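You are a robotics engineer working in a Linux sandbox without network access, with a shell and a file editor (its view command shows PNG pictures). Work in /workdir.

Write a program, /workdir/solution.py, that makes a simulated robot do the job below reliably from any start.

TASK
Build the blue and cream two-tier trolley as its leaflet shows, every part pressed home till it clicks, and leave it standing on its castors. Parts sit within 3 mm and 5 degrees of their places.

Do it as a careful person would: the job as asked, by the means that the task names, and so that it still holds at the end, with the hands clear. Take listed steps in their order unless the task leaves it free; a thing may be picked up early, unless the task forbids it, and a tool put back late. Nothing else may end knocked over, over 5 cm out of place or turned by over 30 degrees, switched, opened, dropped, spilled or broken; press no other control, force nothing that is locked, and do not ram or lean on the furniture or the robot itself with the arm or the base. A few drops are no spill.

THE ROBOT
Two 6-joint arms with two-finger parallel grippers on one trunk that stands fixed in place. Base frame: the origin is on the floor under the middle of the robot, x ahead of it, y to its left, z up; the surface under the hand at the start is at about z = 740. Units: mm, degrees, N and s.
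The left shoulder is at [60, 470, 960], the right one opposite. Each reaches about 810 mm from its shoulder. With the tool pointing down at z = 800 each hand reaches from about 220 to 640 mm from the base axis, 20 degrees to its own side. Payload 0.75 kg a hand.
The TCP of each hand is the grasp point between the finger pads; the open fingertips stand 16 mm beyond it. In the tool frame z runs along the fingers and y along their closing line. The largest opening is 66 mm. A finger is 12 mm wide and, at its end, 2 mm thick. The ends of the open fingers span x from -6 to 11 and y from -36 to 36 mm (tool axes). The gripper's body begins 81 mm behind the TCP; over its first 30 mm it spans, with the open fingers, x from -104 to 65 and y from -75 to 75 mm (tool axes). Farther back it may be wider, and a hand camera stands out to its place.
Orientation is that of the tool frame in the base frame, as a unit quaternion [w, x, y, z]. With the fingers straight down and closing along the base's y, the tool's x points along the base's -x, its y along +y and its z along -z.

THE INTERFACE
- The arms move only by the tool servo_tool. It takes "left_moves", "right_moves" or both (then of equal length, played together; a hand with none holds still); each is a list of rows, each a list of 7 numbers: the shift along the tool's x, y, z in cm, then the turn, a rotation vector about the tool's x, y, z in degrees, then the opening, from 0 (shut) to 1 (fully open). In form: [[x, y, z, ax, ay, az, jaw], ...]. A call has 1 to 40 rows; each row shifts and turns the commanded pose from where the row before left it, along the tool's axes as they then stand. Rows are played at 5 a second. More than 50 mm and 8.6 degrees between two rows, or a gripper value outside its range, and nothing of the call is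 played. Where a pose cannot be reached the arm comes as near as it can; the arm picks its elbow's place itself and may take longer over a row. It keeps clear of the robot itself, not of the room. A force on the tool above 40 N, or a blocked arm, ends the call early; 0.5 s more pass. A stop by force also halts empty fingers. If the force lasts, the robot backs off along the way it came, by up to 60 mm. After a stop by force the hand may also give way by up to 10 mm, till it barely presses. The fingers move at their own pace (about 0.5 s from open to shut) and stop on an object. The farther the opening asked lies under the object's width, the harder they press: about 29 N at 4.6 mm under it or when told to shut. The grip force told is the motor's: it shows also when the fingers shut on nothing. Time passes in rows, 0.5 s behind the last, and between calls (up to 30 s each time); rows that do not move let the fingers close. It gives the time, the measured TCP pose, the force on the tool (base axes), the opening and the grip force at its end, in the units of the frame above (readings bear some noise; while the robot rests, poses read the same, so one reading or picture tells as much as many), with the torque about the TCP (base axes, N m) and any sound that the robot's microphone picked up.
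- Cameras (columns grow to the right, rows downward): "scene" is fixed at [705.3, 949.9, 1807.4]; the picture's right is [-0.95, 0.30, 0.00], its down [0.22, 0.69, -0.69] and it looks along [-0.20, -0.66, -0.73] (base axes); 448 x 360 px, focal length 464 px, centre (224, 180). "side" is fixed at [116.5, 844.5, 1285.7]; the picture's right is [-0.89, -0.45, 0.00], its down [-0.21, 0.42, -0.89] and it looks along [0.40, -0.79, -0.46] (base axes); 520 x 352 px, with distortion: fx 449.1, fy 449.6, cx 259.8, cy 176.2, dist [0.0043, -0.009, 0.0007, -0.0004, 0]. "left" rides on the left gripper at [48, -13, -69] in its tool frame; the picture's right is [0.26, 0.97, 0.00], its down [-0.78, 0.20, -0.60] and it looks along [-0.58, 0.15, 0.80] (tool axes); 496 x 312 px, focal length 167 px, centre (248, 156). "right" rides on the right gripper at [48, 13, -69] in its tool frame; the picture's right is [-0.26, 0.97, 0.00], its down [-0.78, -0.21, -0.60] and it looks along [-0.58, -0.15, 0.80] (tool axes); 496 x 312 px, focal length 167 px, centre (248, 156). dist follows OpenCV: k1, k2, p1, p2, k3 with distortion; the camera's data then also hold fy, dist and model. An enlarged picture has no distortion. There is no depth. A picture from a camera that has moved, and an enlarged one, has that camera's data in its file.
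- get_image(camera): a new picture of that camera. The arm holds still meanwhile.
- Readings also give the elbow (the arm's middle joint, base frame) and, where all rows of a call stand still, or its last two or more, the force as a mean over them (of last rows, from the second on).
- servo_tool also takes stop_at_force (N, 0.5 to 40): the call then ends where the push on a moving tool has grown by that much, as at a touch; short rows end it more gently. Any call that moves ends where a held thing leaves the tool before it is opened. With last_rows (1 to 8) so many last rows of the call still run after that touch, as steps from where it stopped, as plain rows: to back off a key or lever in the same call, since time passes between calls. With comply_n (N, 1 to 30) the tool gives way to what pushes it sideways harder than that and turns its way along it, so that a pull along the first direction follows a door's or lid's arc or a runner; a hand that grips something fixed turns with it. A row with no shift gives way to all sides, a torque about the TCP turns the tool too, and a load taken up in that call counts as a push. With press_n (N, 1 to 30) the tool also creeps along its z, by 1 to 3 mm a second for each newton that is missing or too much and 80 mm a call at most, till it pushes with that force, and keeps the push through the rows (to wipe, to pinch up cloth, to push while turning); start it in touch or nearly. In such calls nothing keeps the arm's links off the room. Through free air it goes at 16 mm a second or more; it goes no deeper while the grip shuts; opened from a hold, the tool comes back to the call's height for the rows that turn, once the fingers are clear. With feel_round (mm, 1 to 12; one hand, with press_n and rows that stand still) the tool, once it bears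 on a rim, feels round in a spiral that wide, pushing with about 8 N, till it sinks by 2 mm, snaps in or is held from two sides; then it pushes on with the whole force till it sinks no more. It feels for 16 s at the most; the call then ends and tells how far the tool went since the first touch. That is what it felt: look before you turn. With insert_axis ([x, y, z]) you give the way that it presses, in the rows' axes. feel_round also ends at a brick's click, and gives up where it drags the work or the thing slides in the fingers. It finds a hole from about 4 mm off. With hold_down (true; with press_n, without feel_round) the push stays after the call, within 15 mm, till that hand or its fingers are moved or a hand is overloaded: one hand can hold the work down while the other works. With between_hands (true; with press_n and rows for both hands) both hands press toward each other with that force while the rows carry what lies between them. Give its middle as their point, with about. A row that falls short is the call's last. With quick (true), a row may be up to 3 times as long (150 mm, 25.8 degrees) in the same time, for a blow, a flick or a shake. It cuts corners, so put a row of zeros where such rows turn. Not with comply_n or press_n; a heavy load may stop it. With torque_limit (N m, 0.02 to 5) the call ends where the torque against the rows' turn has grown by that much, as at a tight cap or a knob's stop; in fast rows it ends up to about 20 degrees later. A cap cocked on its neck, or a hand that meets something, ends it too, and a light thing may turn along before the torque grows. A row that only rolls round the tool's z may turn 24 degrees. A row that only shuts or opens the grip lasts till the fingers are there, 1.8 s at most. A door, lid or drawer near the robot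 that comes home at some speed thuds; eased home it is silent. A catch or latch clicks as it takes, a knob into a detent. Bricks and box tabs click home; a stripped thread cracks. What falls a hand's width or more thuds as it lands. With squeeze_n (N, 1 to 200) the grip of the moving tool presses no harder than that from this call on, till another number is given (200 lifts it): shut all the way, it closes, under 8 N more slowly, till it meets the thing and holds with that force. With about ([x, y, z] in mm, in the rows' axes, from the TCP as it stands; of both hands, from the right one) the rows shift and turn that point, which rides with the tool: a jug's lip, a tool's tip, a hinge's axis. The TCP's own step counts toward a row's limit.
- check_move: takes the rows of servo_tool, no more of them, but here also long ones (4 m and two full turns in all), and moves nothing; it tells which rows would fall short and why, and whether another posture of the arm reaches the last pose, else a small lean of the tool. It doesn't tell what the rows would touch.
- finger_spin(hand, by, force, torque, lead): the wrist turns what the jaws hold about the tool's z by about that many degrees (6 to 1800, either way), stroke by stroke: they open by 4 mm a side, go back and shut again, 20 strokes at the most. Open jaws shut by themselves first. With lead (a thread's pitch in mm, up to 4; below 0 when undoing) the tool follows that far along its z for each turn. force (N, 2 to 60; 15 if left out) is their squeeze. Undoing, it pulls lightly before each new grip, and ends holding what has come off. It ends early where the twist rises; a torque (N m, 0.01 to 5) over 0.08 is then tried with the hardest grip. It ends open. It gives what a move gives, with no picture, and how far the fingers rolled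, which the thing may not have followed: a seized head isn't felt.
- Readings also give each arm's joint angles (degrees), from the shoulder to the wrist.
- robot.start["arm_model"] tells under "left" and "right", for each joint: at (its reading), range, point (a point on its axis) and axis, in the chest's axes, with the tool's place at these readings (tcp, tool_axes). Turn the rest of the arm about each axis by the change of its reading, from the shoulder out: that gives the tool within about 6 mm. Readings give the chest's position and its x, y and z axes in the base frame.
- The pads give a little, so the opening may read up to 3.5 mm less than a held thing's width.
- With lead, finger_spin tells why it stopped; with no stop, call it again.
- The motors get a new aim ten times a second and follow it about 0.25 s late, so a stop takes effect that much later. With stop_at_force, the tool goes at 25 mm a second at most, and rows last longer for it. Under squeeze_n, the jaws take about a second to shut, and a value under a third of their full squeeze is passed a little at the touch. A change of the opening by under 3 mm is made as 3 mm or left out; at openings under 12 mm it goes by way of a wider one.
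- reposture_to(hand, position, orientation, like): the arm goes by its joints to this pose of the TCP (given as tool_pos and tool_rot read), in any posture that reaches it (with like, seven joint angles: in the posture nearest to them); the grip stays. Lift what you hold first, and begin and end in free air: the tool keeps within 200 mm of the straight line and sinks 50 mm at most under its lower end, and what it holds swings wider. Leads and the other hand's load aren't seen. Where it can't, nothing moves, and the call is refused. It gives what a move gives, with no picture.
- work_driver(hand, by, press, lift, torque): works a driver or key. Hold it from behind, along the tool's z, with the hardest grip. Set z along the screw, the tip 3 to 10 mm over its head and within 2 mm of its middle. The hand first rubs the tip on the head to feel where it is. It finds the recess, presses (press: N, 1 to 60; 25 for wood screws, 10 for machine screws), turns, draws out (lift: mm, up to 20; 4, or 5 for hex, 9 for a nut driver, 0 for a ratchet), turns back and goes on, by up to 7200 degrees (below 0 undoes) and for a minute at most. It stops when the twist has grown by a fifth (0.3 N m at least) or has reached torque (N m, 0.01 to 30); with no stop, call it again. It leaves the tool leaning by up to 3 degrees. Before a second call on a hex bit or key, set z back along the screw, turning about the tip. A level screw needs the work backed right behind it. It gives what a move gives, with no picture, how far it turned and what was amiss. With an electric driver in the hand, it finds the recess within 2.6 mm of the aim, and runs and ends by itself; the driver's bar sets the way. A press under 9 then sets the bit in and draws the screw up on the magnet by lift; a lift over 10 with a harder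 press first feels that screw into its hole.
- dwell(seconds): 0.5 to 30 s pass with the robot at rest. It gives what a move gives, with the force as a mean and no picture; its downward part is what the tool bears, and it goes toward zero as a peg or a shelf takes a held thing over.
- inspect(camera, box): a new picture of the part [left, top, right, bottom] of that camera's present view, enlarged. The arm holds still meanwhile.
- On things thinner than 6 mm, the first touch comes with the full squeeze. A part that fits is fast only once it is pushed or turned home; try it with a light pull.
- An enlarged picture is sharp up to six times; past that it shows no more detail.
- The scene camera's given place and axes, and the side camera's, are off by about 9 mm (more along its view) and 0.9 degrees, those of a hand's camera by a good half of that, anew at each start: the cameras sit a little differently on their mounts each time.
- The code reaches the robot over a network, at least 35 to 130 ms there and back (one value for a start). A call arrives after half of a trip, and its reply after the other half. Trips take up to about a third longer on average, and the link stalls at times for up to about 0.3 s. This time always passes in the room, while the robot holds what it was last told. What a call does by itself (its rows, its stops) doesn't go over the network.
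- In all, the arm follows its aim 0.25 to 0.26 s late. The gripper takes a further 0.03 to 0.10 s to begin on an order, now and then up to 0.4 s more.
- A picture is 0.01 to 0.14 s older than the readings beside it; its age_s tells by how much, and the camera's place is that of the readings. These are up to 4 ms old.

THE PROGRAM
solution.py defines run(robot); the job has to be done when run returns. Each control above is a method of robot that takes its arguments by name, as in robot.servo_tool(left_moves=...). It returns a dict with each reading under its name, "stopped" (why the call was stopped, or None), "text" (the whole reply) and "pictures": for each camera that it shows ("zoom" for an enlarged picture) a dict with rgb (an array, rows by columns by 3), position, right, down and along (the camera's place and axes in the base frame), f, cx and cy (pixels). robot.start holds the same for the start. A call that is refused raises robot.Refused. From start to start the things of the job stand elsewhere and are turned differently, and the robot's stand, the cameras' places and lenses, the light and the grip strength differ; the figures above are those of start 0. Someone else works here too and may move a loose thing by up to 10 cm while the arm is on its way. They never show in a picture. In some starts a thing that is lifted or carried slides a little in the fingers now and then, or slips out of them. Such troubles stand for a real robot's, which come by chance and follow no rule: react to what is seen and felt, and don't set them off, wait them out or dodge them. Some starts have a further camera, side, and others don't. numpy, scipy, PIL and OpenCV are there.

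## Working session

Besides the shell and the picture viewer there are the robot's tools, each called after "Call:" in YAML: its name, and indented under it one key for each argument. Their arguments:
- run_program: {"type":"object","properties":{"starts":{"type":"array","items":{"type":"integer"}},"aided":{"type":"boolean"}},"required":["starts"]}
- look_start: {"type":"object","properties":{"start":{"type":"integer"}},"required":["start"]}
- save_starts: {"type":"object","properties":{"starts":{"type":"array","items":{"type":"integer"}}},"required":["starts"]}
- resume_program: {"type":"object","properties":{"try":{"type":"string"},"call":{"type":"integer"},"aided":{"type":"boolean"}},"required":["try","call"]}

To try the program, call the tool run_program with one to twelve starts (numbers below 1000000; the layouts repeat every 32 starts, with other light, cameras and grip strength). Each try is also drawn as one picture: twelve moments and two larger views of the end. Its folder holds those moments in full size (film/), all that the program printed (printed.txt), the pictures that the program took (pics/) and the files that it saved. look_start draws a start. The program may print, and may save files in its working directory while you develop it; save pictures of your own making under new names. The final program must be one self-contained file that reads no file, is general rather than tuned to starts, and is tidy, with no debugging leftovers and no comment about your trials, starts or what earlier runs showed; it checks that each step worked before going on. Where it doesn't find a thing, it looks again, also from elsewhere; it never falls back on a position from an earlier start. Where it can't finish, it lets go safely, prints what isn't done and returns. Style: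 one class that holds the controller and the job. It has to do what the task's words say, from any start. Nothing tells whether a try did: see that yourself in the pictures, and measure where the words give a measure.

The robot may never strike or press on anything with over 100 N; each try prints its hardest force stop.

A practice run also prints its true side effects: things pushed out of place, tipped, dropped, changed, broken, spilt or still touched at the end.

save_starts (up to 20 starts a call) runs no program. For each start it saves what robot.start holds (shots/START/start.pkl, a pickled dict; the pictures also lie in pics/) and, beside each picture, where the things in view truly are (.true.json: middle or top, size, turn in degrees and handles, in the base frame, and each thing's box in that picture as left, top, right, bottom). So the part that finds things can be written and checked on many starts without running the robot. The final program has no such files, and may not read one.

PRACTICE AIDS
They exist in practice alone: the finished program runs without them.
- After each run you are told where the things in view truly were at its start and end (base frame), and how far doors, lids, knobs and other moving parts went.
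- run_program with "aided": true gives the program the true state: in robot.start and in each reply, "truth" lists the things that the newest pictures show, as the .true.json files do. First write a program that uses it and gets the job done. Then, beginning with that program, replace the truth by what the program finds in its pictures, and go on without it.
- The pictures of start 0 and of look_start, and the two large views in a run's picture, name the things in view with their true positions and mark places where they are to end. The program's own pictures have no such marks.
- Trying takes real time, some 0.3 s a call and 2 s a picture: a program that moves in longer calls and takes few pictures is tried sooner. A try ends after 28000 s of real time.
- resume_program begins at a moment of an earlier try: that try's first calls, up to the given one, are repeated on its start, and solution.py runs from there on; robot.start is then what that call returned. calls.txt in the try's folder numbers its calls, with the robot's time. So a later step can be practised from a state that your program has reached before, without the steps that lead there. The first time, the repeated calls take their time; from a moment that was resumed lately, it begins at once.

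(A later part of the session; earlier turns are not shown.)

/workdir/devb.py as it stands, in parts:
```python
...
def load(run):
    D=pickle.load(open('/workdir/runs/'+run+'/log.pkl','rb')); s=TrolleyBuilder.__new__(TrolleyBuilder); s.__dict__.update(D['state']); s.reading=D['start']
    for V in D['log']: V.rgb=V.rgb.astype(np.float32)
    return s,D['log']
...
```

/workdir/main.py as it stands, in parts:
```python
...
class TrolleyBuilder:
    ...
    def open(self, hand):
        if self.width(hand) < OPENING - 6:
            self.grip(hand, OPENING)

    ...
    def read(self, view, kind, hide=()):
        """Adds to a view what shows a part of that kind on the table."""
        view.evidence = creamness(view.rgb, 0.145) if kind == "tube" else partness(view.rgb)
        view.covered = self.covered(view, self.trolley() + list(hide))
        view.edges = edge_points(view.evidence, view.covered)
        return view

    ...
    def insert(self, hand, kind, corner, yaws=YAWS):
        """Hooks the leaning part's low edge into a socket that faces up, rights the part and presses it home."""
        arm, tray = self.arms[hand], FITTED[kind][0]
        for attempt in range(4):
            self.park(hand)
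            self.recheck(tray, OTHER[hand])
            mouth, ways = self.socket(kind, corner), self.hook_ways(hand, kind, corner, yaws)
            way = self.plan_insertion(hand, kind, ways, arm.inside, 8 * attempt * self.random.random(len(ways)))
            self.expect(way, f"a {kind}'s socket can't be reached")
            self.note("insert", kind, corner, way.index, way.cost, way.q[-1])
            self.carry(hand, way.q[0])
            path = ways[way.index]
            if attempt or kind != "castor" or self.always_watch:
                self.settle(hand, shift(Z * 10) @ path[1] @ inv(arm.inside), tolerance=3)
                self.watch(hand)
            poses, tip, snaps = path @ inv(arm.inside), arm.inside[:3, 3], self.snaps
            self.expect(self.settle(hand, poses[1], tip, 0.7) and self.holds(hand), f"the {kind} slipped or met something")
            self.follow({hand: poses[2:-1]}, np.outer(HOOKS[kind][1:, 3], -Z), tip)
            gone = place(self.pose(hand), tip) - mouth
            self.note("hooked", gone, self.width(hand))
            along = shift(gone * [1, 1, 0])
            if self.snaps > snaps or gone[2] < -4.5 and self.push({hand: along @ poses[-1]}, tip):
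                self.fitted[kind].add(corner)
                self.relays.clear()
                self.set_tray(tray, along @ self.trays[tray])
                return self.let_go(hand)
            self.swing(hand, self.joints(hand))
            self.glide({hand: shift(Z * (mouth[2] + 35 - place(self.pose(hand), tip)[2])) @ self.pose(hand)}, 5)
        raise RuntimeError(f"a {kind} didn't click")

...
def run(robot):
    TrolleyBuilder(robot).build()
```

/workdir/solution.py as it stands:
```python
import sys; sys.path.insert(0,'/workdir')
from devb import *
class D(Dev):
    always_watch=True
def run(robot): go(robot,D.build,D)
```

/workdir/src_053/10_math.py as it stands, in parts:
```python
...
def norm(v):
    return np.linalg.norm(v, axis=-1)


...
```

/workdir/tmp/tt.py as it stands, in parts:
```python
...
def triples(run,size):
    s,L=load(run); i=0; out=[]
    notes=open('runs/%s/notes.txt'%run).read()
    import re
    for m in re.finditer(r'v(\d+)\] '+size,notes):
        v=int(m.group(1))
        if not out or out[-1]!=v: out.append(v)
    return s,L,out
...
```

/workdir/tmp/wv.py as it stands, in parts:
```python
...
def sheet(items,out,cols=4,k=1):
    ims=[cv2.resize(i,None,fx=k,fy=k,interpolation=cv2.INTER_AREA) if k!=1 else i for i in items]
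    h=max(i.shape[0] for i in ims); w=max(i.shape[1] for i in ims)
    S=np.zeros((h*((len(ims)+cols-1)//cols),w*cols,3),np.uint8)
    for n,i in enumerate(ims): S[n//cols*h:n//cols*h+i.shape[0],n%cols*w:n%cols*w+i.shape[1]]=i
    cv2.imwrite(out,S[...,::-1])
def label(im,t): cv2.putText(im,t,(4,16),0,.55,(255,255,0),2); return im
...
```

```bash
cd /workdir && sed -n 401,760p src/70_handle.py; cat src/90_run.py
```

```text
        mouths = place(tray, SOCKETS)
        if not stuck and max(norm(mouth - self.arms[self.nearer(mouth)].shoulder) for mouth in mouths) < 700:
            return
        x, y = grid(np.arange(0, min(self.site[0, 3] - 30 - tray[0, 3], -1), -5), range(-100, 101, 5))
        moves = np.c_[x, y, 0 * x]
        goals = frame(about(2, 90) @ about(0, 180), tray[:3, 3] + moves)
        outlines = place(goals, flat(grid(np.linspace(-149, 149, 31), (-88, 0, 88)).T, 26))
        gaps = [self.clearance(outlines - moves[:, None] * back, self.trolley()) for back in (0, 0.4)]
        cost = x + np.abs(goals[:, 1, 3]) / 2 + 20 * np.maximum(10 - np.min(gaps, (0, 2)), 0)
        for point in stuck:
            cost -= np.minimum([box_distance(tray_box(goal), point) for goal in goals], 90)
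        self.note("slide", goals[cost.argmin(), :3, 3], cost.min())
        self.move_by_wheels(lambda tray: np.r_[[tray], between(tray, goals[cost.argmin()], 15)])
        self.let_go(HANDS)
        self.find_trolley()
        self.site = self.choose_site()
        self.clear_site()

    def reach_for_wheel(self, hand, axles):
        """Goes over a fitted castor whose axle is to pass through some upright frames. Returns the tool's path."""
        pitch, flip = grid(range(-55, 1, 5), (0, 180))
        paths = axles @ turn(1, pitch)[:, None] @ fingers(0, flip, -10 * Z)[:, None]
        way = self.plan(hand, np.concatenate([approach(paths[:, 0], (60, 25)), paths[:, ::4], paths[:, -1:]], 1),
                        pitch ** 2 / 150, opening=HOLDS["fitted castor"][0], ignore=self.trolley() + ["arm"])
        self.set_out(way, "fitted castor")
        self.note("wheel", pitch[way.index], way.cost, way.q[-1])
        return paths[way.index]

    def straighten(self, hand):
        """Turns the near castor on that side until it trails toward the robot."""
        for _ in range(4):
            seat = self.trays["blue"] @ shift(near_socket(hand) + Z * SEAT["castor"]) @ turn(0, 180) @ turn(2, 90)
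            views = self.look_round(2, hand, place(seat, AXLE), 160, 70, ignore=self.trolley())
            for view in views:
                view.covered = self.covered(view)
                view.seat = seat  # note
            angle = swivel(views, seat) if views else 0
            self.note("swivel", hand, angle)
            if abs(angle) < 25:
                return self.park(hand)
            angles = np.linspace(angle, angle - np.clip(angle, -100, 100), 21)
            path = self.reach_for_wheel(hand, seat @ turn(2, angles) @ shift(AXLE) @ turn(2, 180))
            self.close_in({hand: path[0]}, "fitted castor")
            self.follow({hand: path[1:]})
            self.let_go(hand)
            self.recheck("blue", hand)
        raise RuntimeError("a castor would not turn")

    def move_tray(self, paths):
        self.expect(self.follow(paths) and all(map(self.holds, paths)), "the tray slipped or met something")

    def move_by_wheels(self, course):
        """Takes the upturned tray by its near castors through the poses that course lists for it."""
        self.find_trolley()
        self.park(*HANDS)
        for hand in HANDS:
            self.straighten(hand)
        poses, paths = course(self.trays["blue"]), {}
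        for hand in HANDS:
            axles = place(poses, near_socket(hand) + [0, -AXLE[0], SEAT["castor"] - AXLE[2]])
            axles[16:, 2] -= 1.5
            paths[hand] = self.reach_for_wheel(hand, frame(about(2, heading(poses[:, :3, 0]) - 90), axles))
        self.close_in({hand: path[0] for hand, path in paths.items()}, "fitted castor")
        for hand, path in paths.items():
            self.arms[hand].escape = path[::-1]
        self.move_tray({hand: path[1:] for hand, path in paths.items()})
        self.set_tray("blue", poses[-1])

    def raising(self, tray):
        """The tray's poses while its near side rises, until it stands on its far rim."""
        hinge = shift([0, TRAY[1] / 2, TRAY[2]])
        edge = place(tray, hinge[:3, 3])
        drawn = frame(about(2, 90) @ about(0, 180), [min(520, edge[0] - 35), (edge[1] + self.site[1, 3]) / 2, TABLE])
        bases = np.r_[[tray @ hinge], between(tray @ hinge, drawn, 15), [drawn] * 8]
        return bases @ turn(0, 3.0 * np.arange(len(bases))) @ inv(hinge)

    def set_tray_upright(self):
        """Pinches the standing tray's short walls, one hand after the other, and turns it onto its castors.

        Once the lower castors touch the table, the hands only sink, and the tray pivots between the fingers.
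        """
        tray, pivot = self.trays["blue"], shift([0, -35, 23])
        poses = between(tray, self.site, 28)
        to_turn = norm(rotvec(poses[:, :3, :3] @ self.site[:3, :3].T))
        lowest = np.minimum(place(poses, [0, TRAY[1] / 2, TRAY[2]])[:, 2], place(poses, [0, 88, -21.3])[:, 2] - 13.8)
        poses[:, 2, 3] += TABLE - lowest + np.interp(range(28), [0, 2, 6, 10], [4, 8, 8, -1])
        pitch, flip, lag = grid(range(15, 41, 5), (0, 180), (30, 40, 50, 60, 68))
        held = poses @ pivot @ turn(0, np.minimum(to_turn - lag[:, None], 0)) @ inv(pivot)
        for hand, arm in self.arms.items():
            self.let_go(hand, 60)
            grips = wall_grips(0 * lag + WALLS[0] * SIDE[hand], pivot[1, 3] + 11 * np.tan(np.radians(pitch)), -pitch, flip)
            way = self.plan(hand, np.concatenate([approach(tray @ grips, (60, 0)), held @ grips[:, None]], 1),
                            np.where(lag - pitch > 39, np.inf, (pitch + lag) / 3),
                            opening=HOLDS["wall"][0], ignore=self.trolley() + ["arm"])
            self.expect(way and self.travel(hand, way.q[0]), "the tray's wall can't be reached")
            self.note("pinch", pitch[way.index], flip[way.index], lag[way.index], way.cost, way.q[1], way.q[-1])
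            self.grip(hand, HOLDS["wall"][0])
            self.close_in({hand: way.poses[1]}, "wall")
            arm.escape = held[way.index] @ inv(tray) @ self.pose(hand)
        self.set_tray("blue", self.site)
        self.move_tray({hand: arm.escape for hand, arm in self.arms.items()})
        self.let_go(HANDS)

    def turn_over(self):
        if self.trays["blue"][2, 2] < 0:
            self.make_room()
            self.move_by_wheels(self.raising)
            self.set_tray_upright()
            self.find_trolley()
        self.expect(self.trays["blue"][2, 2] > 0, "the blue tray doesn't stand on its castors")

    def roll_home(self):
        """If the trolley has strayed from its site, pinches its near wall and rolls it back."""
        name = "cream" if self.stacked else "blue"
        home = self.site @ shift(Z * STOREY * self.stacked)
        if norm(place(self.trays[name], SOCKETS) - place(home, SOCKETS)).max() < 45:
            return
        self.find_trolley()
        self.park(*HANDS)
        tray, hand = self.trays[name], self.nearer(self.trays[name][:3, 3] + home[:3, 3] * Y)
        grips, extra = long_wall_grips()
        extra = extra + self.effort(hand, home @ grips[:, None])
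        way = self.plan(hand, approach(tray @ grips, (70, 0)), extra, opening=HOLDS["wall"][0], ignore=[name])
        self.note("roll home", tray[:3, 3], home[:3, 3], way and way.cost)
        if way:
            self.set_out(way, "wall")
            self.close_in({hand: way.poses[-1]}, "wall")
            self.glide({hand: home @ inv(tray) @ self.pose(hand)}, 4)
            self.set_tray(name, home)
            self.let_go(hand, 70)
            self.recheck(name, hand)

    # ------------------------------------------------------------ the tubes

    def fit_tube(self, corner):
        """Stands a tube in a socket of the blue tray, with the hand on that side."""
        if corner in self.fitted["tube"]:
            return
        self.roll_home()
        name, hand = self.find_tube(), self.nearer(self.socket("tube", corner))
        way = self.best_grasp(name, ["tube"], self.nearer(self.parts[name].point))
        self.expect(way, "a tube can't be reached")
        self.take(name, way)
        if way.hand != hand:
            giver = self.arms[way.hand]
            giver.inside = giver.inside @ END_FOR_END
            side, pitch, flip = grid(range(-60, 61, 30), (10, 20, 30), (0, 180))
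            grips = turn(2, heading(giver.inside[2, :3]) + side) @ tube_grips(55, pitch, flip, 10)
            ends = self.hook_ways(hand, "tube", corner, YAWS)[:, [0, -1]]
            extra = self.effort(hand, ends @ grips[:, None, None]).min(1) + 30 - pitch
            yaw, tilt, spin = grid(range(0, 360, 45), (0, 45, 90, 135, 180), range(0, 360, 45))
            self.hand_over(way.hand, "tube", grips, extra, about(2, yaw) @ about(1, tilt) @ about(2, spin))
        self.insert(hand, "tube", corner)

    # ------------------------------------------------------------ the cream tray

    def tray_way(self):
        """Poses of the cream tray on its way onto the tubes; its near side leans down and is hooked on first."""
        along, up, lean, _ = np.r_[[LIGHT_HOOK[0] + [0, 25, 0, 0]], LIGHT_HOOK[:-1], TRAY_LANDING].T
        hinge = Y * SOCKETS[0, 1]
        return (self.trays["blue"] @ shift(hinge + Z * TUBE_TOP) @ turn(0, -lean)
                @ shift(np.outer(up, Z) - np.outer(along, Y) - hinge))

    def fetch_cream_tray(self):
        """Pinches the middle of a long wall and lifts the tray. Returns the hand that has it."""
        self.park(*HANDS)
        seen = self.locate_tray("cream", self.trays["cream"], self.nearer(self.trays["cream"][:3, 3]))
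        self.expect(seen or self.find_cream_tray(self.scan(1)), "the cream tray is not to be seen")
        hand = self.nearer(self.trays["cream"][:3, 3])
        grips, extra = long_wall_grips()
        extra = extra + self.effort(hand, self.tray_way()[[0, -1]] @ grips[:, None])
        trays = self.trays["cream"] @ turn(2, np.array([0, 180]))
        way = self.plan(hand, approach(np.concatenate(trays[:, None] @ grips), (70, 0)), np.tile(extra, 2),
                        opening=HOLDS["wall"][0], ignore=["cream", "arm"])
        self.park(OTHER[hand])
        self.set_out(way, "wall")
        self.note("cream grip", way.index, way.cost, way.q[-1])
        tray = self.trays["cream"] = trays[way.index // len(grips)]
        found = find_pattern(self.picture(hand), tray @ shift(Z * FLOOR))
        self.note("last look tray", found and (len(found.points), found.lead, (inv(tray) @ found.T)[:3, 3]))
        self.expect(found and norm(found.T[:3, 3] - tray[:3, 3]) < 7, "the cream tray has moved")
        self.close_in({hand: way.poses[-1]}, "wall")
        self.arms[hand].inside = inv(self.pose(hand)) @ tray
        del self.solids["cream"]
        self.glide({hand: shift(Z * 90) @ self.pose(hand)})
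        self.keep_load(hand)
        return hand

    def put_back(self, hand):
        """Sets the cream tray down where it lay."""
        poses = shift(np.outer([90, 1], Z)) @ self.trays["cream"] @ inv(self.arms[hand].inside)
        way = self.plan(hand, poses[None], load=NO_LOAD, ignore=["cream"])
        self.expect(way, "the cream tray can't be put back")
        self.carry(hand, way.q[0])
        self.glide({hand: poses[1]}, 5)
        self.let_go(hand, 70)
        self.set_tray("cream", self.trays["cream"])

    def watch_tray(self, hand):
        """Measures, with the hand's own camera, how the tray hangs in the fingers; returns its pose."""
        view, arm = self.picture(hand), self.arms[hand]
        found = find_pattern(view, self.pose(hand) @ arm.inside @ shift(Z * FLOOR))
        self.expect(found and self.holds(hand), "the tray isn't where it was in the fingers")
        inside = inv(self.pose(hand)) @ found.T @ shift(-Z * FLOOR)
        self.note("in hand", len(found.points), found.lead, (inv(arm.inside) @ inside)[:3, 3], rotvec((inv(arm.inside) @ inside)[:3, :3]))
        arm.inside = inside
        self.keep_load(hand)
        return self.pose(hand) @ inside

    def mount_cream_tray(self):
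        """Hooks the cream tray onto the near tubes, lowers it onto the far ones and lets go."""
        if self.stacked:
            return
        self.roll_home()
        hand = self.fetch_cream_tray()
        arm, waiting = self.arms[hand], self.joints(hand)
        for _ in range(4):
            self.watch_tray(hand)
            self.recheck("blue", OTHER[hand])
            way = self.plan(hand, self.tray_way()[None, [0, 1, 8, -1]] @ inv(arm.inside), load=NO_LOAD)
            self.expect(way, "the tubes' tops can't be reached")
            self.note("mount", way.cost, way.q[-1])
            self.carry(hand, way.q[0])
            self.watch_tray(hand)
            poses, hinge = self.tray_way() @ inv(arm.inside), place(arm.inside, Y * SOCKETS[0, 1])
            self.expect(self.settle(hand, poses[1], hinge, 0.6, 4), "the tray met something")
            self.follow({hand: poses[2:]})
            tray = self.watch_tray(hand)
            depths = TUBE_TOP - place(inv(self.trays["blue"]) @ tray, SOCKETS)[:, 2]
            self.note("depths", depths)
            if depths.min() > 4:
                self.stacked = True
                self.set_tray("cream", level(tray, TABLE + CASTOR_HEIGHT + STOREY))
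                return self.let_go(hand)
            self.glide({hand: shift(Z * 30) @ self.pose(hand)}, 3)
            self.glide({hand: shift(Z * 30) @ self.pose(hand)})
            self.carry(hand, waiting)
        raise RuntimeError("the cream tray didn't go onto the tubes")

    def all_clicked(self):
        return self.snaps >= sum(map(len, self.fitted.values())) + self.stacked

    def press_cream_tray(self):
        """Presses on the tray's floor with both hands until it clicks."""
        if not self.all_clicked():
            self.find_trolley()
            self.press({hand: place(self.trays["cream"], [90 * SIDE[hand], 0, FLOOR + 2]) for hand in HANDS})
        self.expect(self.all_clicked(), "a joint hasn't clicked")

    # ------------------------------------------------------------ the caps

    def capped(self, corner):
        """Whether a cap is to be seen in a corner of the cream tray."""
        T = shift(self.socket("cap", corner) - Z * SEAT["cap"])
        hand = self.nearer(T[:3, 3])
        self.park(OTHER[hand])
        views = self.look_round(2, hand, place(T, MIDDLE["cap"]), 180, 70, ignore=self.trolley())
        for view in views:
            view.evidence, view.covered = blueness(view.rgb), self.covered(view)
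        self.note("capped", corner, len(views), agreement(views, T, "cap"))
        return agreement(views, T, "cap") > 0

    def fit_cap(self, corner):
        """Takes a cap by its head and presses it into the top of a corner."""
        if corner in self.fitted["cap"]:
            return
        self.roll_home()
        owner = self.nearer(self.socket("cap", corner))
        for _ in range(6):
            name = self.find("cap", owner)
            for hand in (owner, OTHER[owner]):
                ways = self.hook_ways(hand, "cap", corner, YAWS)
                way = self.plan_grasp(hand, name, "cap", ways[:, [0, -1]])
                if way and self.plan_insertion(hand, "cap", ways, way.inside):
                    self.take(name, way)
                    return self.insert(hand, "cap", corner)
            self.expect(self.shift_part(name, owner, True), "a cap can't be reached")
        raise RuntimeError("no cap could be taken by its head")

    def finish(self):
        """Presses the joints again if one was heard to come loose, and sees that the trolley stands."""
        for corner in range(4):
            self.fit_cap(corner)
            if not self.all_clicked():
                self.find_trolley()
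                mouth = self.socket("cap", corner)
                self.press({self.nearer(mouth): mouth + Z * 15})
        self.press_cream_tray()
        self.find_trolley()

    # ------------------------------------------------------------ the job

    def free_hands(self):
        """Puts down whatever the hands hold and parks them."""
        escapes = {}
        for hand, arm in self.arms.items():
            if arm.escape is not None and self.holds(hand):
                escapes[hand], arm.escape = arm.escape, None
            elif arm.inside is None or not self.laden(hand):
                self.let_go(hand, 60 if arm.hold or self.room(hand, self.joints(hand)[None])[0] < 15 else 0)
        if escapes:
            first = max(norm(path[:, :3, 3] - self.pose(hand)[:3, 3]).argmin() for hand, path in escapes.items())
            self.follow({hand: path[first:] for hand, path in escapes.items()})
            self.let_go(list(escapes), 60)
        for hand, arm in self.arms.items():
            if arm.hold:
                self.glide({hand: shift(Z * 40) @ self.pose(hand)})
                self.park(OTHER[hand])
                if arm.hold == "wall":
                    self.put_back(hand)
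                else:
                    self.lay_down(hand, hand)
        self.park(*HANDS)

    def recover(self):
        """After trouble: frees the hands, and looks where the trolley and the loose parts now are."""
        self.free_hands()
        if self.site is not None:
            self.find_trolley()
            if self.stacked:
                self.fitted["cap"] = set(filter(self.capped, range(4)))
                self.set_tray("cream", self.trays["cream"])
            self.park(*HANDS)
            views = self.scan(1)
            self.find_blue_things(views)
            self.list_tubes(views)

    def persist(self, step, *arguments):
        """Does a step of the job; after trouble it recovers and tries again. False if all tries fail."""
        for attempt in range(7):
            try:
                if attempt:
                    self.recover()
                step(*arguments)
                return True
            except Exception as trouble:
                print(f"Trouble: {trouble}.")
                self.note("TROUBLE", trouble)
        return False

    def build(self):
        """Does the leaflet's steps in their order, and prints those that could not be done."""
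        steps = [("finding the parts", self.survey),
                 ("castor 1", self.fit_castor, 1), ("castor 2", self.fit_castor, 3), ("making room", self.make_room),
                 ("castor 3", self.fit_castor, 0), ("castor 4", self.fit_castor, 2), ("turning over", self.turn_over),
                 *((f"tube {i + 1}", self.fit_tube, corner) for i, corner in enumerate((3, 2, 1, 0))),
                 ("the cream tray", self.mount_cream_tray), ("pressing it home", self.press_cream_tray),
                 *((f"cap {i + 1}", self.fit_cap, corner) for i, corner in enumerate((3, 1, 2, 0))),
                 ("the last check", self.finish)]
        while steps and self.persist(*steps[0][1:]):
            self.mark(steps[0][0])
            steps.pop(0)
        self.persist(self.free_hands)
        print(f"Not done: {', '.join(step[0] for step in steps)}." if steps else "The trolley is built.")

def run(robot):
    TrolleyBuilder(robot).build()
```

```bash
cd /workdir && cat tmp/tt.py; cat rep.sh; cat tmp/wv.py; cat py; cat tmp/ed.py 2>/dev/null || find . -name ed.py; ls runs | tail -8; df -h . | tail -1
```

```text
from wv import *
import glob,itertools
def triples(run,size):
    s,L=load(run); i=0; out=[]
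    notes=open('runs/%s/notes.txt'%run).read()
    import re
    for m in re.finditer(r'v(\d+)\] '+size,notes):
        v=int(m.group(1))
        if not out or out[-1]!=v: out.append(v)
    return s,L,out
def at(s,V):
    s.solids=dict(V.solids); s.parts={}; s.stacked=False; s.fitted={k:set() for k in SHAPES}
if __name__=='__main__':
  for r in sorted(glob.glob('runs/053_start*')):
    s,L,vs=triples(r[5:],'tube fit')
    for v in vs:
        views=L[v-3:v]; at(s,views[0]); views=[s.read(V,'tube') for V in views]
        tr=[t for V in views for t in V.truth if t['name']=='cream tube' and t['centre'][2]<800]
        tubes=s.find_tubes(views); tray=s.solids['blue'].T[:3,3]
        T=min(tubes,key=lambda T:norm(place(T,Z*90)-tray)); F=fit_outline(views, T, "tube", [0.3, 0.3, 3, 0.1, 0.1, 0.3], (5, 3, 2, 1.5))
        t=min(tr,key=lambda t:norm(t['centre']-place(F,Z*90)))
        off=np.array([*(np.array(L[30].solids['blue'].T[:2,3])-[t for V in L[:20] for t in V.truth if t['name']=='blue trolley tray'][0]['centre'][:2]),0])
        e=place(F,Z*90)-off-t['centre']; e0=place(T,Z*90)-off-t['centre']
        print(r[9:],v,len(tubes),'along %.0f -> %.0f side %.1f up %.1f'%(e0@F[:3,2],e@F[:3,2],e@np.cross(Z,F[:3,2]),e[2]),'agr %.2f sup %.2f'%(agreement(views,F,'tube'),support(views,F,'tube')))
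#!/bin/bash
# rep.sh RUN [regex] [width]
for d in /workdir/runs/$1_start*; do echo "== $(basename $d)"; grep -E "${2:-TROUBLE|Error|real}" $d/notes.txt | cut -c1-${3:-110}; done
import sys
from devb import *
def sheet(items,out,cols=4,k=1):
    ims=[cv2.resize(i,None,fx=k,fy=k,interpolation=cv2.INTER_AREA) if k!=1 else i for i in items]
    h=max(i.shape[0] for i in ims); w=max(i.shape[1] for i in ims)
    S=np.zeros((h*((len(ims)+cols-1)//cols),w*cols,3),np.uint8)
    for n,i in enumerate(ims): S[n//cols*h:n//cols*h+i.shape[0],n%cols*w:n%cols*w+i.shape[1]]=i
    cv2.imwrite(out,S[...,::-1])
def label(im,t): cv2.putText(im,t,(4,16),0,.55,(255,255,0),2); return im
if __name__=='__main__':
    ims=[]
    for spec in sys.argv[1:]:
        run,vs=spec.split(':'); s,L=load(run)
        for v in map(int,vs.split(',')):
            V=L[v]; im=overlay(V,V.tube,V.kind,False) if hasattr(V,'tube') else overlay(V,[], 'cap',False)
            ims.append(label(im,'%s v%d %s'%(run[-7:],v,V.tag)))
    sheet(ims,'tmp/o.png',k=.6)
#!/bin/bash
PYTHONPATH=$PYTHONPATH:/workdir:/workdir/tmp exec python3 "$@"
def sub(f,a,b,n=1):
    f='/workdir/src/'+[x for x in __import__('os').listdir('/workdir/src') if x.startswith(f)][0]
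    s=open(f).read(); assert s.count(a)>=1,(f,a); assert n==0 or s.count(a)==1,('many',a); open(f,'w').write(s.replace(a,b))
def cut(f,a,b,new):
    "replace from the start of a up to (not including) b"
    f='/workdir/src/'+[x for x in __import__('os').listdir('/workdir/src') if x.startswith(f)][0]
    s=open(f).read(); assert s.count(a)==1,(f,a,s.count(a)); i=s.index(a); j=s.index(b,i+1) if b else len(s); open(f,'w').write(s[:i]+new+s[j:])
052_start3
052_start8
053_start11
053_start19
053_start2
053_start3
053_start4
053_start8
/dev/vda        252G  5.3G   76G   7% /
```

```bash
cd /workdir && cat > final.py <<'E'
"""main.py -> final program (dev-only lines removed)"""
import ast,sys,re
src=open('/workdir/main.py').read()
tree=ast.parse(src); drop=set()
for n in ast.walk(tree):
    if isinstance(n,ast.Expr) and isinstance(n.value,ast.Call) and isinstance(n.value.func,ast.Attribute) and n.value.func.attr in('note','mark'):
        drop|=set(range(n.lineno,n.end_lineno+1))
    if isinstance(n,ast.FunctionDef) and n.name=='note':
        drop|=set(range(n.lineno,n.end_lineno+2))
lines=[l for i,l in enumerate(src.split('\n'),1) if i not in drop and not l.rstrip().endswith('# note')]
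out='\n'.join(lines).replace(' or self.always_watch','')
out=re.sub(r'\n\n\n+(    )',r'\n\n\1',out)
out=re.sub(r'\n+def run\(robot\)','\n\n\ndef run(robot)',out)
compile(out,'solution','exec')
assert 'note' not in re.sub(r'""".*?"""','',out,flags=re.S), 'note left'
open(sys.argv[1] if len(sys.argv)>1 else '/workdir/solution.py','w').write(out)
print(len(out.split('\n')),'lines, longest',max(map(len,out.split('\n'))))
E
python3 final.py && python3 -m pyflakes solution.py 2>&1 | head
```

```text
2194 lines, longest 135
python3.13: No module named pyflakes
```

Call:
run_program:
  starts: [32,33]

```text
start 32: the program ran to its end; ended at 1745 s after 1273 calls; force stops 0; side effects: none; picture: runs/054_start32/film.png
truly, at the start (base frame, mm): blue trolley tray middle [500.0, 10.0, 757.0], turned -90.0 degrees; blue castor middle [653.0, 357.0, 749.0], turned -80.0 degrees; blue castor middle [556.0, 455.0, 749.0], turned -161.0 degrees; blue castor middle [470.0, 187.0, 749.0], turned -168.0 degrees; blue castor middle [366.0, 139.0, 749.0], turned -135.0 degrees; cream tube middle [520.0, 388.0, 762.0], turned -90.0 degrees; cream tube middle [520.0, 343.0, 762.0], turned -90.0 degrees; cream tube middle [520.0, 298.0, 762.0], turned -90.0 degrees; cream tube middle [520.0, 253.0, 762.0], turned -90.0 degrees; cream trolley tray middle [480.0, -361.0, 757.0], turned -6.0 degrees; blue end cap middle [575.0, 190.0, 749.0], turned 80.0 degrees; blue end cap middle [374.0, 17.0, 749.0], turned -43.0 degrees; blue end cap middle [395.0, -175.0, 749.0], turned 48.0 degrees; blue end cap middle [269.0, -2.0, 749.0], turned 119.0 degrees; fourth blue castor wheel middle [386.0, 159.0, 756.0], turned to -2.8 degrees (shut 0.0, open 360.0);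 fourth blue castor swivel middle [382.0, 154.0, 755.0], turned to 0.3 degrees (shut 0.0, open 360.0)
truly, at the end (base frame, mm): blue trolley tray middle [400.0, -21.0, 842.0], turned -83.0 degrees; blue castor middle [378.0, 117.0, 922.0], turned 93.0 degrees; blue castor middle [410.0, -161.0, 922.0], turned 99.0 degrees; blue castor middle [400.0, -162.0, 763.0], turned 7.0 degrees; blue castor middle [368.0, 116.0, 763.0], turned 2.0 degrees; cream tube middle [479.0, 129.0, 915.0], turned -18.0 degrees; cream tube middle [469.0, 128.0, 756.0], turned 119.0 degrees; cream tube middle [511.0, -149.0, 915.0], turned -73.0 degrees; cream tube middle [501.0, -150.0, 756.0], turned -85.0 degrees; cream trolley tray middle [580.0, 0.0, 830.0], turned -83.0 degrees; blue end cap middle [578.0, 141.0, 749.0], turned 96.0 degrees; blue end cap middle [398.0, 461.0, 749.0], turned -150.0 degrees; blue end cap middle [610.0, -137.0, 749.0], turned -81.0 degrees; blue end cap middle [620.0, -136.0, 908.0], turned -83.0 degrees; second blue castor wheel middle [382.0, -163.0, 915.0], turned to -86.0 degrees (shut 0.0, open 360.0); second blue castor swivel middle [388.0, -163.0, 916.0], turned to -125.0 degrees (shut 0.0, open 360.0)
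truly, parts that move: fourth blue castor wheel turns from 0 (shut) to 360 (open) degrees: -2.8 at the start, -107.8 to -2.1 on the way, -97.1 at the end; fourth blue castor swivel turns from 0 (shut) to 360 (open) degrees: 0.3 at the start, -3.2 to 7.5 on the way, 5.4 at the end; third blue castor swivel turns from 0 (shut) to 360 (open) degrees: 0.3 at the start, -10.7 to 4 on the way, -1.5 at the end; third blue castor wheel turns from 0 (shut) to 360 (open) degrees: -1.9 at the start, -85.7 to 5.1 on the way, -82.8 at the end; second blue castor swivel turns from 0 (shut) to 360 (open) degrees: 0.3 at the start, -137.2 to 6.1 on the way, -125 at the end; second blue castor wheel turns from 0 (shut) to 360 (open) degrees: -1.9 at the start, -104.8 to -1.3 on the way, -86 at the end; first blue castor swivel turns from 0 (shut) to 360 (open) degrees: 0 at the start, -34.5 to 305.9 on the way, 305.9 at the end; first blue castor wheel turns from 0 (shut) to 360 (open) degrees: -3.5 at the start, -87.5 to 493.3 on the way, 473.1 at the end
Trouble: the cream tray is not to be seen.
Trouble: the trolley is not to be seen standing.
Trouble: the trolley is not to be seen standing.
Trouble: the trolley is not to be seen standing.
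Trouble: the trolley is not to be seen standing.
Trouble: the trolley is not to be seen standing.
Trouble: the trolley is not to be seen standing.
Not done: cap 4, the last check.

start 33: the program ran to its end; ended at 1991 s after 1449 calls; force stops 1, the hardest at 49 N; side effects: none; picture: runs/054_start33/film.png
truly, at the start (base frame, mm): blue trolley tray middle [500.0, 60.0, 757.0], turned -90.0 degrees; blue castor middle [392.0, 41.0, 748.0], turned 101.0 degrees; blue castor middle [374.0, 124.0, 749.0], turned 84.0 degrees; blue castor middle [413.0, 280.0, 749.0], turned -38.0 degrees; blue castor middle [421.0, 445.0, 749.0], turned 81.0 degrees; cream tube middle [612.0, 452.0, 762.0], turned -92.0 degrees; cream tube middle [610.0, 407.0, 762.0], turned -92.0 degrees; cream tube middle [608.0, 362.0, 762.0], turned -92.0 degrees; cream tube middle [607.0, 317.0, 762.0], turned -92.0 degrees; cream trolley tray middle [454.0, -360.0, 757.0], turned -89.0 degrees; blue end cap middle [286.0, 284.0, 749.0], turned -118.0 degrees; blue end cap middle [383.0, 221.0, 749.0], turned 78.0 degrees; blue end cap middle [374.0, -39.0, 749.0], turned -48.0 degrees; blue end cap middle [592.0, 247.0, 749.0], turned 62.0 degrees; first blue castor wheel middle [377.0, 17.0, 756.0], turned to 2.9 degrees (shut 0.0, open 360.0); first blue castor swivel middle [380.0, 22.0, 754.0], turned to 1.4 degrees (shut 0.0, open 360.0)
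truly, at the end (base frame, mm): blue trolley tray middle [455.0, 16.0, 792.0], turned -94.0 degrees; blue castor middle [543.0, 151.0, 781.0], turned 177.0 degrees; blue castor middle [384.0, 161.0, 781.0], turned -117.0 degrees; blue castor middle [525.0, -129.0, 781.0], turned -173.0 degrees; cream tube middle [384.0, 161.0, 883.0], turned -38.0 degrees; cream tube middle [543.0, 151.0, 883.0], turned 22.0 degrees; cream tube middle [367.0, -119.0, 883.0], turned -158.0 degrees; cream tube middle [525.0, -129.0, 883.0], turned -142.0 degrees; cream trolley tray middle [455.0, 16.0, 974.0], turned 86.0 degrees; blue end cap middle [384.0, 161.0, 993.0], turned 131.0 degrees; blue end cap middle [526.0, -129.0, 993.0], turned -81.0 degrees; blue end cap middle [367.0, -119.0, 993.0], turned -127.0 degrees; blue end cap middle [543.0, 151.0, 993.0], turned 101.0 degrees; castor block middle [345.0, 370.0, 751.0], turned -90.0 degrees; second blue castor swivel middle [378.0, 161.0, 760.0], turned to -109.7 degrees (shut 0.0, open 360.0); second blue castor wheel middle [376.0, 162.0, 753.0], turned to 442.7 degrees (shut 0.0, open 360.0)
truly, parts that move: first blue castor wheel turns from 0 (shut) to 360 (open) degrees: 2.9 at the start, 2.9 to 167.9 on the way, 132.3 at the end; first blue castor swivel turns from 0 (shut) to 360 (open) degrees: 1.4 at the start, -5.5 to 7.8 on the way, 1.2 at the end; second blue castor wheel turns from 0 (shut) to 360 (open) degrees: 1.1 at the start, -79.1 to 442.7 on the way, 442.7 at the end; second blue castor swivel turns from 0 (shut) to 360 (open) degrees: 1.4 at the start, -117.6 to 5.9 on the way, -109.7 at the end; third blue castor wheel turns from 0 (shut) to 360 (open) degrees: -1.4 at the start, -5.6 to 524.9 on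 the way, 511.1 at the end; third blue castor swivel turns from 0 (shut) to 360 (open) degrees: 0 at the start, -4.1 to 83.8 on the way, 83.8 at the end; fourth blue castor wheel turns from 0 (shut) to 360 (open) degrees: -2.8 at the start, -84.3 to -2.3 on the way, -65.7 at the end; fourth blue castor swivel turns from 0 (shut) to 360 (open) degrees: 0.3 at the start, -7.2 to 22.3 on the way, 0.3 at the end
Trouble: the cream tray didn't go onto the tubes.
Trouble: the fingers missed the cap.
Trouble: a cap's socket can't be reached.
The trolley is built.
```

View /workdir/runs/054_start32/film.png

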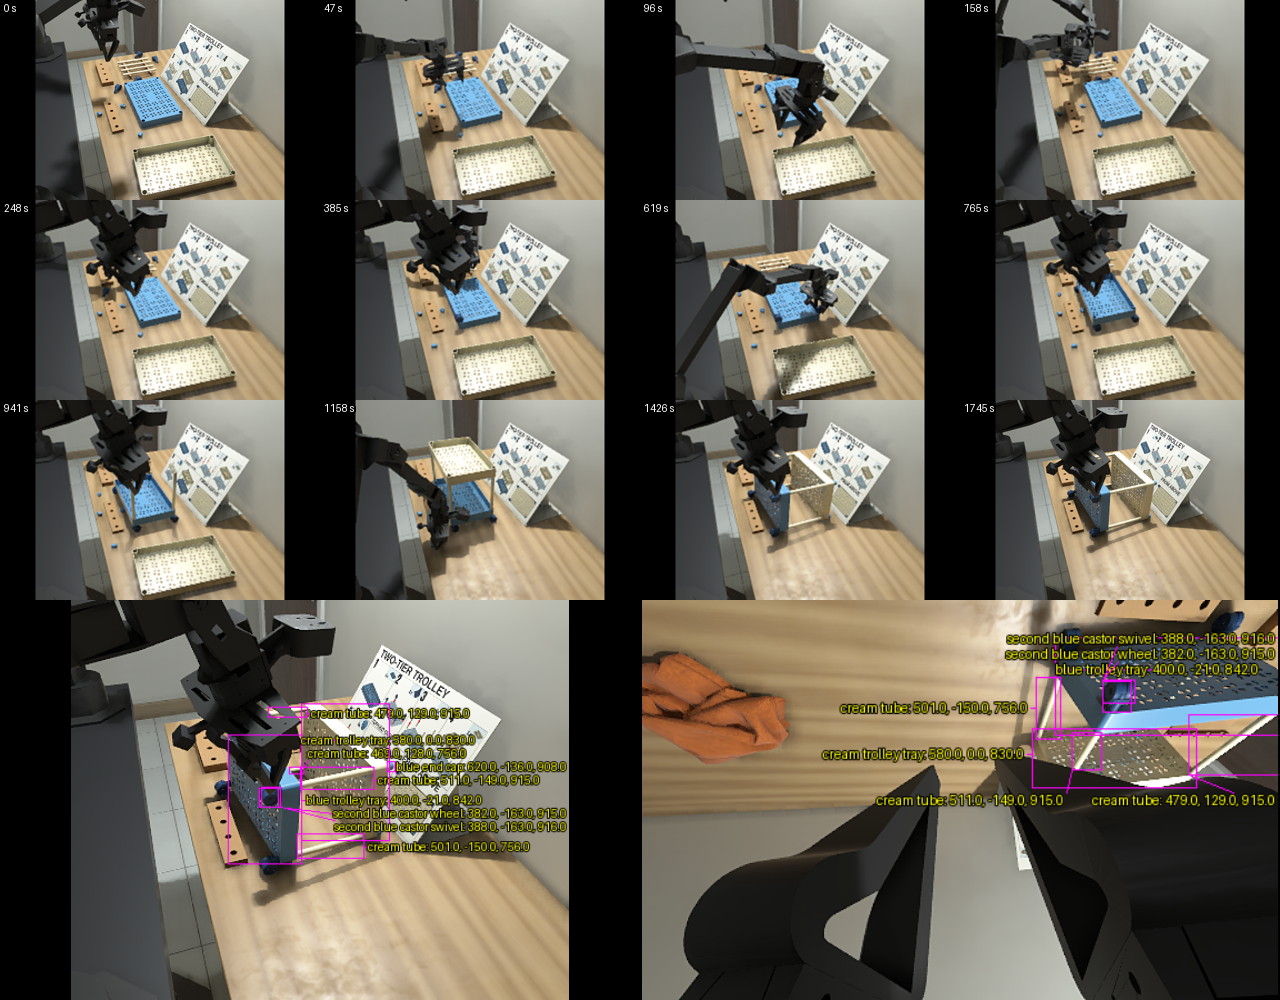

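```bash
cd /workdir/runs/054_start32 && ls . film | head -40; ls pics | wc -l; grep -n -i -E "thud|pop|snap|stop" calls.txt | cut -c1-200 | tail -30; tail -3 calls.txt | cut -c1-300
```

```text
.:
calls.txt
film
film.png
pics
printed.txt
solution.py

film:
00_0s.png
01_47s.png
02_96s.png
03_158s.png
04_248s.png
05_385s.png
06_619s.png
07_765s.png
08_941s.png
09_1158s.png
10_1426s.png
11_1745s.png
458
1263 1741.7 s servo_tool
1264 1742.8 s servo_tool
1265 1745.1 s reposture_to
```

```bash
cd /workdir/runs/054_start32 && ls pics | grep png | tail -50 | tr '\n' ' '; echo; awk '$2>1290 && $2<1440' calls.txt | awk '{printf "%s:%s:%s ", $1,$2,substr($4,1,3)}'; cat pics/$(ls pics | grep json | tail -1) | cut -c1-400
```

```text
627_left.png 634_zoom.png 637_zoom.png 651_left.png 654_left.png 657_left.png 661_zoom.png 687_left.png 697_zoom.png 701_zoom.png 718_left.png 721_left.png 724_left.png 728_zoom.png 738_right.png 745_zoom.png 748_zoom.png 762_left.png 765_left.png 769_left.png 773_zoom.png 785_right.png 795_zoom.png 798_zoom.png 812_right.png 816_right.png 825_right.png 828_left.png 833_right.png 842_right.png 849_left.png 874_zoom.png 878_zoom.png 881_zoom.png 886_zoom.png 900_left.png 906_zoom.png 909_zoom.png 927_zoom.png 930_zoom.png 934_zoom.png 940_zoom.png 949_right.png 955_zoom.png 958_zoom.png 976_zoom.png 979_zoom.png 982_zoom.png 987_zoom.png 997_left.png 
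919:1290.2:ser 920:1292.7:ser 921:1293.9:rep 922:1295.6:rep 923:1296.3:rep 924:1297.9:rep 925:1299.0:dwe 926:1299.0:get 927:1300.6:rep 928:1303.3:rep 929:1305.0:ser 930:1306.4:ser 931:1308.1:rep 932:1309.2:dwe 933:1309.2:ins 934:1311.3:rep 935:1312.3:dwe 936:1312.4:ins 937:1314.3:rep 938:1316.0:ser 939:1317.1:ser 940:1318.3:ser 941:1319.4:ser 942:1324.4:ser 943:1325.1:rep 944:1326.5:ser 945:1327.3:rep 946:1328.4:ser 947:1330.6:ser 948:1333.0:rep 949:1335.6:rep 950:1336.8:rep 951:1337.8:dwe 952:1337.9:ins 953:1339.0:rep 954:1341.7:rep 955:1342.5:rep 956:1343.6:dwe 957:1343.6:ins 958:1345.1:rep 959:1346.0:rep 960:1347.1:dwe 961:1347.1:ins 962:1348.8:ser 963:1350.9:rep 964:1352.0:rep 965:1353.1:dwe 966:1353.1:ins 967:1356.1:ser 968:1357.2:ser 969:1358.4:ser 970:1359.6:ser 971:1360.7:ser 972:1361.9:ser 973:1363.0:ser 974:1365.5:ser 975:1367.5:rep 976:1369.3:rep 977:1372.1:rep 978:1374.7:ser 979:1375.8:ser 980:1377.2:ser 981:1378.3:ser 982:1380.3:ser 983:1381.5:ser 984:1383.8:ser 985:1386.5:rep 986:1387.5:dwe 987:1387.5:ins 988:1389.2:rep 989:1390.2:dwe 990:1390.2:ins 991:1392.1:rep 992:1393.1:dwe 993:1393.2:ins 994:1394.4:ser 995:1395.8:rep 996:1396.9:dwe 997:1396.9:ins 998:1400.1:ser 999:1401.2:ser 1000:1403.8:ser 1001:1406.3:rep 1002:1408.0:rep 1003:1409.1:dwe 1004:1409.1:get 1005:1410.9:rep 1006:1411.9:dwe 1007:1412.0:get 1008:1414.7:rep 1009:1415.7:dwe 1010:1415.8:get 1011:1416.9:ser 1012:1419.1:ser 1013:1421.1:rep 1014:1423.8:rep 1015:1426.0:ser 1016:1427.8:ser 1017:1428.7:ser 1018:1430.8:ser 1019:1433.4:rep 1020:1435.0:rep 1021:1436.0:dwe 1022:1436.1:get 1023:1439.0:rep {"position": [334.4, 58.6, 1148.2], "right": [-0.4147, 0.7912, -0.4496], "down": [0.5382, 0.6116, 0.5799], "along": [0.7338, -0.0015, -0.6794], "f": 166.9, "cx": 248.0, "cy": 156.0, "age_s": 0.05}
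```

```bash
cd /workdir && ./py - <<'E'
import glob,cv2,os
from wv import *
fs=sorted(glob.glob('runs/054_start32/pics/*.png'),key=lambda f:int(os.path.basename(f).split('_')[0]))
ns=[int(os.path.basename(f).split('_')[0]) for f in fs]
print([os.path.basename(f)[:-4] for f,n in zip(fs,ns) if 920<n<1100])
sel=[f for f,n in zip(fs,ns) if 945<n<1075][:16]
sheet([label(cv2.imread(f)[...,::-1].copy(),os.path.basename(f)) for f in sel],'tmp/o.png',k=.62)
E
```

```text
['927_zoom', '930_zoom', '934_zoom', '940_zoom', '949_right', '955_zoom', '958_zoom', '976_zoom', '979_zoom', '982_zoom', '987_zoom', '997_left', '1004_zoom', '1007_zoom', '1023_zoom', '1028_zoom', '1032_zoom', '1038_zoom', '1059_zoom', '1062_zoom', '1065_zoom', '1069_zoom', '1076_right', '1079_right', '1082_right', '1095_left', '1098_left']
```

View /workdir/tmp/o.png

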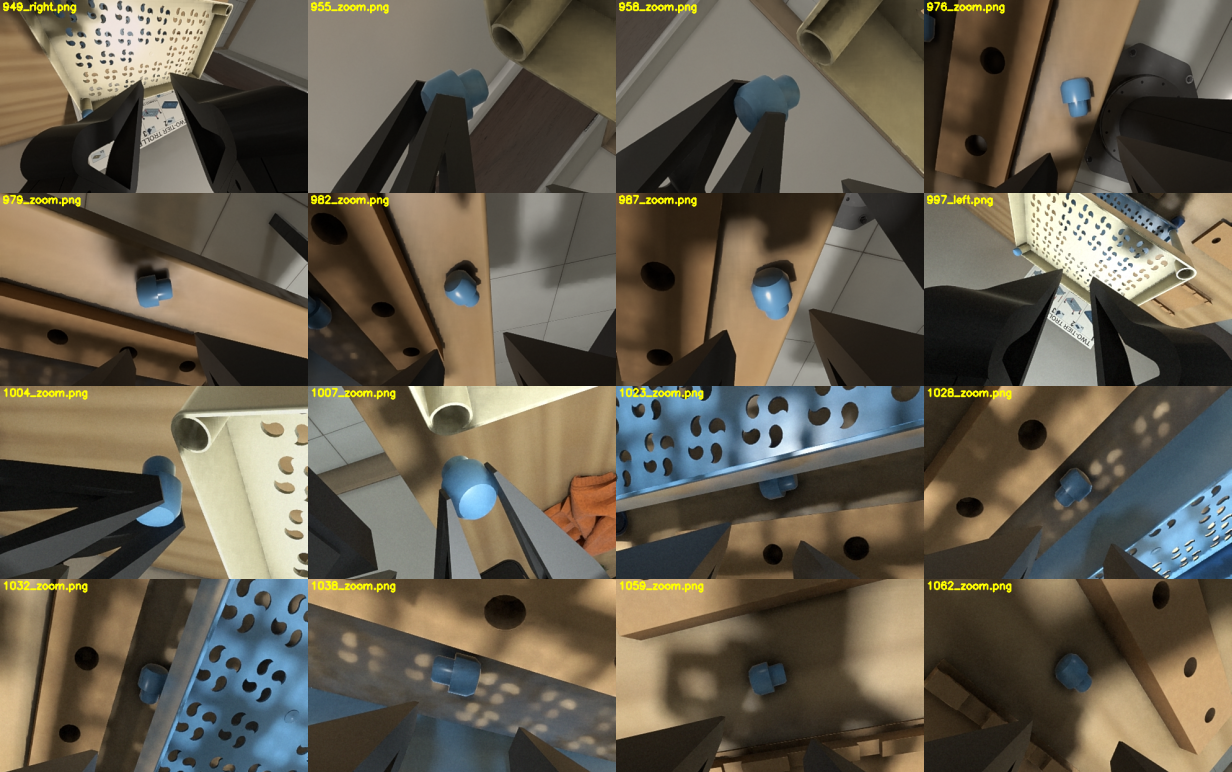

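```bash
cd /workdir && ./py - <<'E'
import glob,cv2,os,json
from wv import *
fs=sorted(glob.glob('runs/054_start32/pics/*.png'),key=lambda f:int(os.path.basename(f).split('_')[0]))
ns=[int(os.path.basename(f).split('_')[0]) for f in fs]
print([os.path.basename(f)[:-4] for f,n in zip(fs,ns) if 1060<n<1200])
for f,n in zip(fs,ns):
    if 1020<n<1070: j=json.load(open(f[:-4]+'.json')); print(n,j['position'],j['along'])
sel=[f for f,n in zip(fs,ns) if 1063<n<1175][:8]
sheet([label(cv2.imread(f)[...,::-1].copy(),os.path.basename(f)) for f in sel],'tmp/o.png',k=.62)
E
```

```text
['1062_zoom', '1065_zoom', '1069_zoom', '1076_right', '1079_right', '1082_right', '1095_left', '1098_left', '1101_left', '1105_right', '1108_right', '1111_right', '1115_left', '1118_left', '1121_left', '1124_left', '1127_left', '1130_left', '1136_left', '1139_left', '1142_left', '1147_right', '1150_right', '1153_right', '1157_left', '1160_left', '1163_left', '1166_left', '1169_left', '1172_left', '1178_left', '1181_left', '1184_left', '1188_right', '1191_right', '1194_right', '1198_left']
1023 [351.4, -43.4, 900.8] [-0.2677, 0.3762, -0.887]
1028 [265.4, 24.7, 870.0] [0.8005, -0.2927, -0.5231]
1032 [284.5, 99.2, 993.6] [0.3643, -0.6079, -0.7054]
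1038 [264.5, -14.8, 834.1] [0.8895, 0.2913, -0.3518]
1059 [415.8, 299.9, 920.3] [0.3027, -0.12, -0.9456]
1062 [466.5, 224.0, 897.9] [-0.066, 0.6359, -0.7689]
1065 [360.7, 240.7, 892.9] [0.4657, 0.6034, -0.6474]
1069 [439.7, 214.3, 867.2] [-0.3186, 0.7291, -0.6056]
```

View /workdir/tmp/o.png

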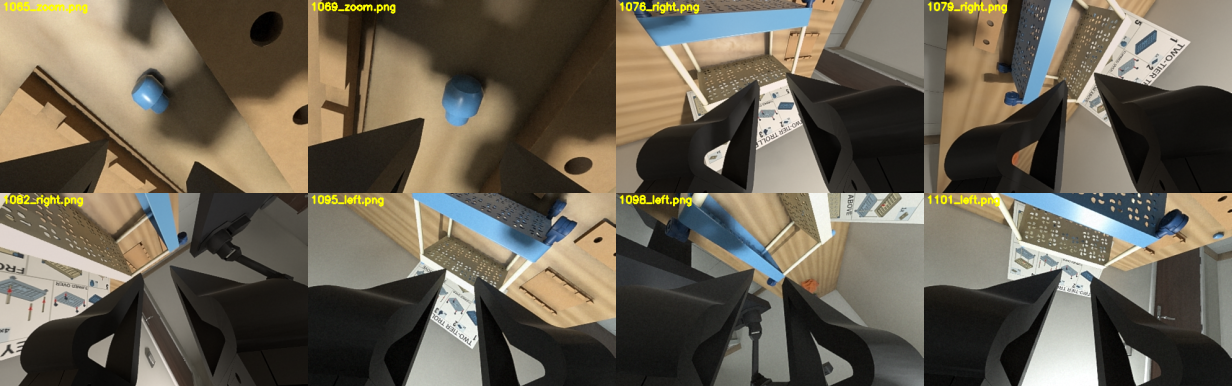

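```bash
cd /workdir && ./py - <<'E'
from tt import *
for r in sorted(glob.glob('runs/053_start*')):
    s,L,vs=triples(r[5:],'tube fit')
    off=np.array([*(np.array(L[30].solids['blue'].T[:2,3])-[t for V in L[:20] for t in V.truth if t['name']=='blue trolley tray'][0]['centre'][:2]),0])
    V=next(V for V in L if V.tag=='measure')
    tr={tuple(t['centre']) for W in L[:40] for t in W.truth if t['name']=='cream tube'}
    out=[]
    for n,b in V.solids.items():
        if n.startswith('part') and b.half[2]>80:
            t=min(tr,key=lambda t:norm(t-b.T[:3,3])); e=b.T[:3,3]-off-t
            out.append('%.0f %.1f %.0f'%(e@b.T[:3,2],e@np.cross(Z,b.T[:3,2]),e[2]))
    print(r[9:],out)
E
```

```text
Traceback (most recent call last):
  File "<stdin>", line 5, in <module>
StopIteration
```

```bash
cd /workdir && ./py - <<'E'
from tt import *
for r in sorted(glob.glob('runs/053_start*')):
    s,L,vs=triples(r[5:],'tube fit')
    off=np.array([*(np.array(L[30].solids['blue'].T[:2,3])-[t for V in L[:20] for t in V.truth if t['name']=='blue trolley tray'][0]['centre'][:2]),0])
    V=L[45]
    tr={tuple(t['centre']) for W in L[:40] for t in W.truth if t['name']=='cream tube'}
    out=[]
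    for n,b in V.solids.items():
        if n.startswith('part') and b.half[2]>80:
            t=min(tr,key=lambda t:norm(t-b.T[:3,3])); e=b.T[:3,3]-off-t
            out.append('%.0f %.1f %.0f'%(e@b.T[:3,2],e@np.cross(Z,b.T[:3,2]),e[2]))
    print(r[9:],V.tag,off,out)
E
```

```text
start11 <genexpr> [-1.93  0.16  0.  ] ['2 0.1 0', '6 -1.2 0', '4 -0.6 0', '3 -0.2 0']
start19 <genexpr> [-1.06  4.23  0.  ] ['-2 0.4 0', '1 0.4 0', '1 0.4 0', '0 0.7 0']
start2 <genexpr> [-4.36  3.04  0.  ] ['2 1.1 0', '3 0.3 0', '1 1.1 0', '2 0.1 0']
start3 <genexpr> [ 4.87 -1.46  0.  ] ['4 1.3 0', '5 1.5 0', '5 1.5 0', '4 1.3 0']
start4 <genexpr> [-2.47  5.51  0.  ] ['-0 1.5 0', '-2 0.8 0', '-0 1.5 0', '-2 1.8 0']
start8 <genexpr> [ 5.96 -1.47  0.  ] ['3 1.5 0', '2 0.5 0', '2 0.5 0', '2 -0.5 0']
```

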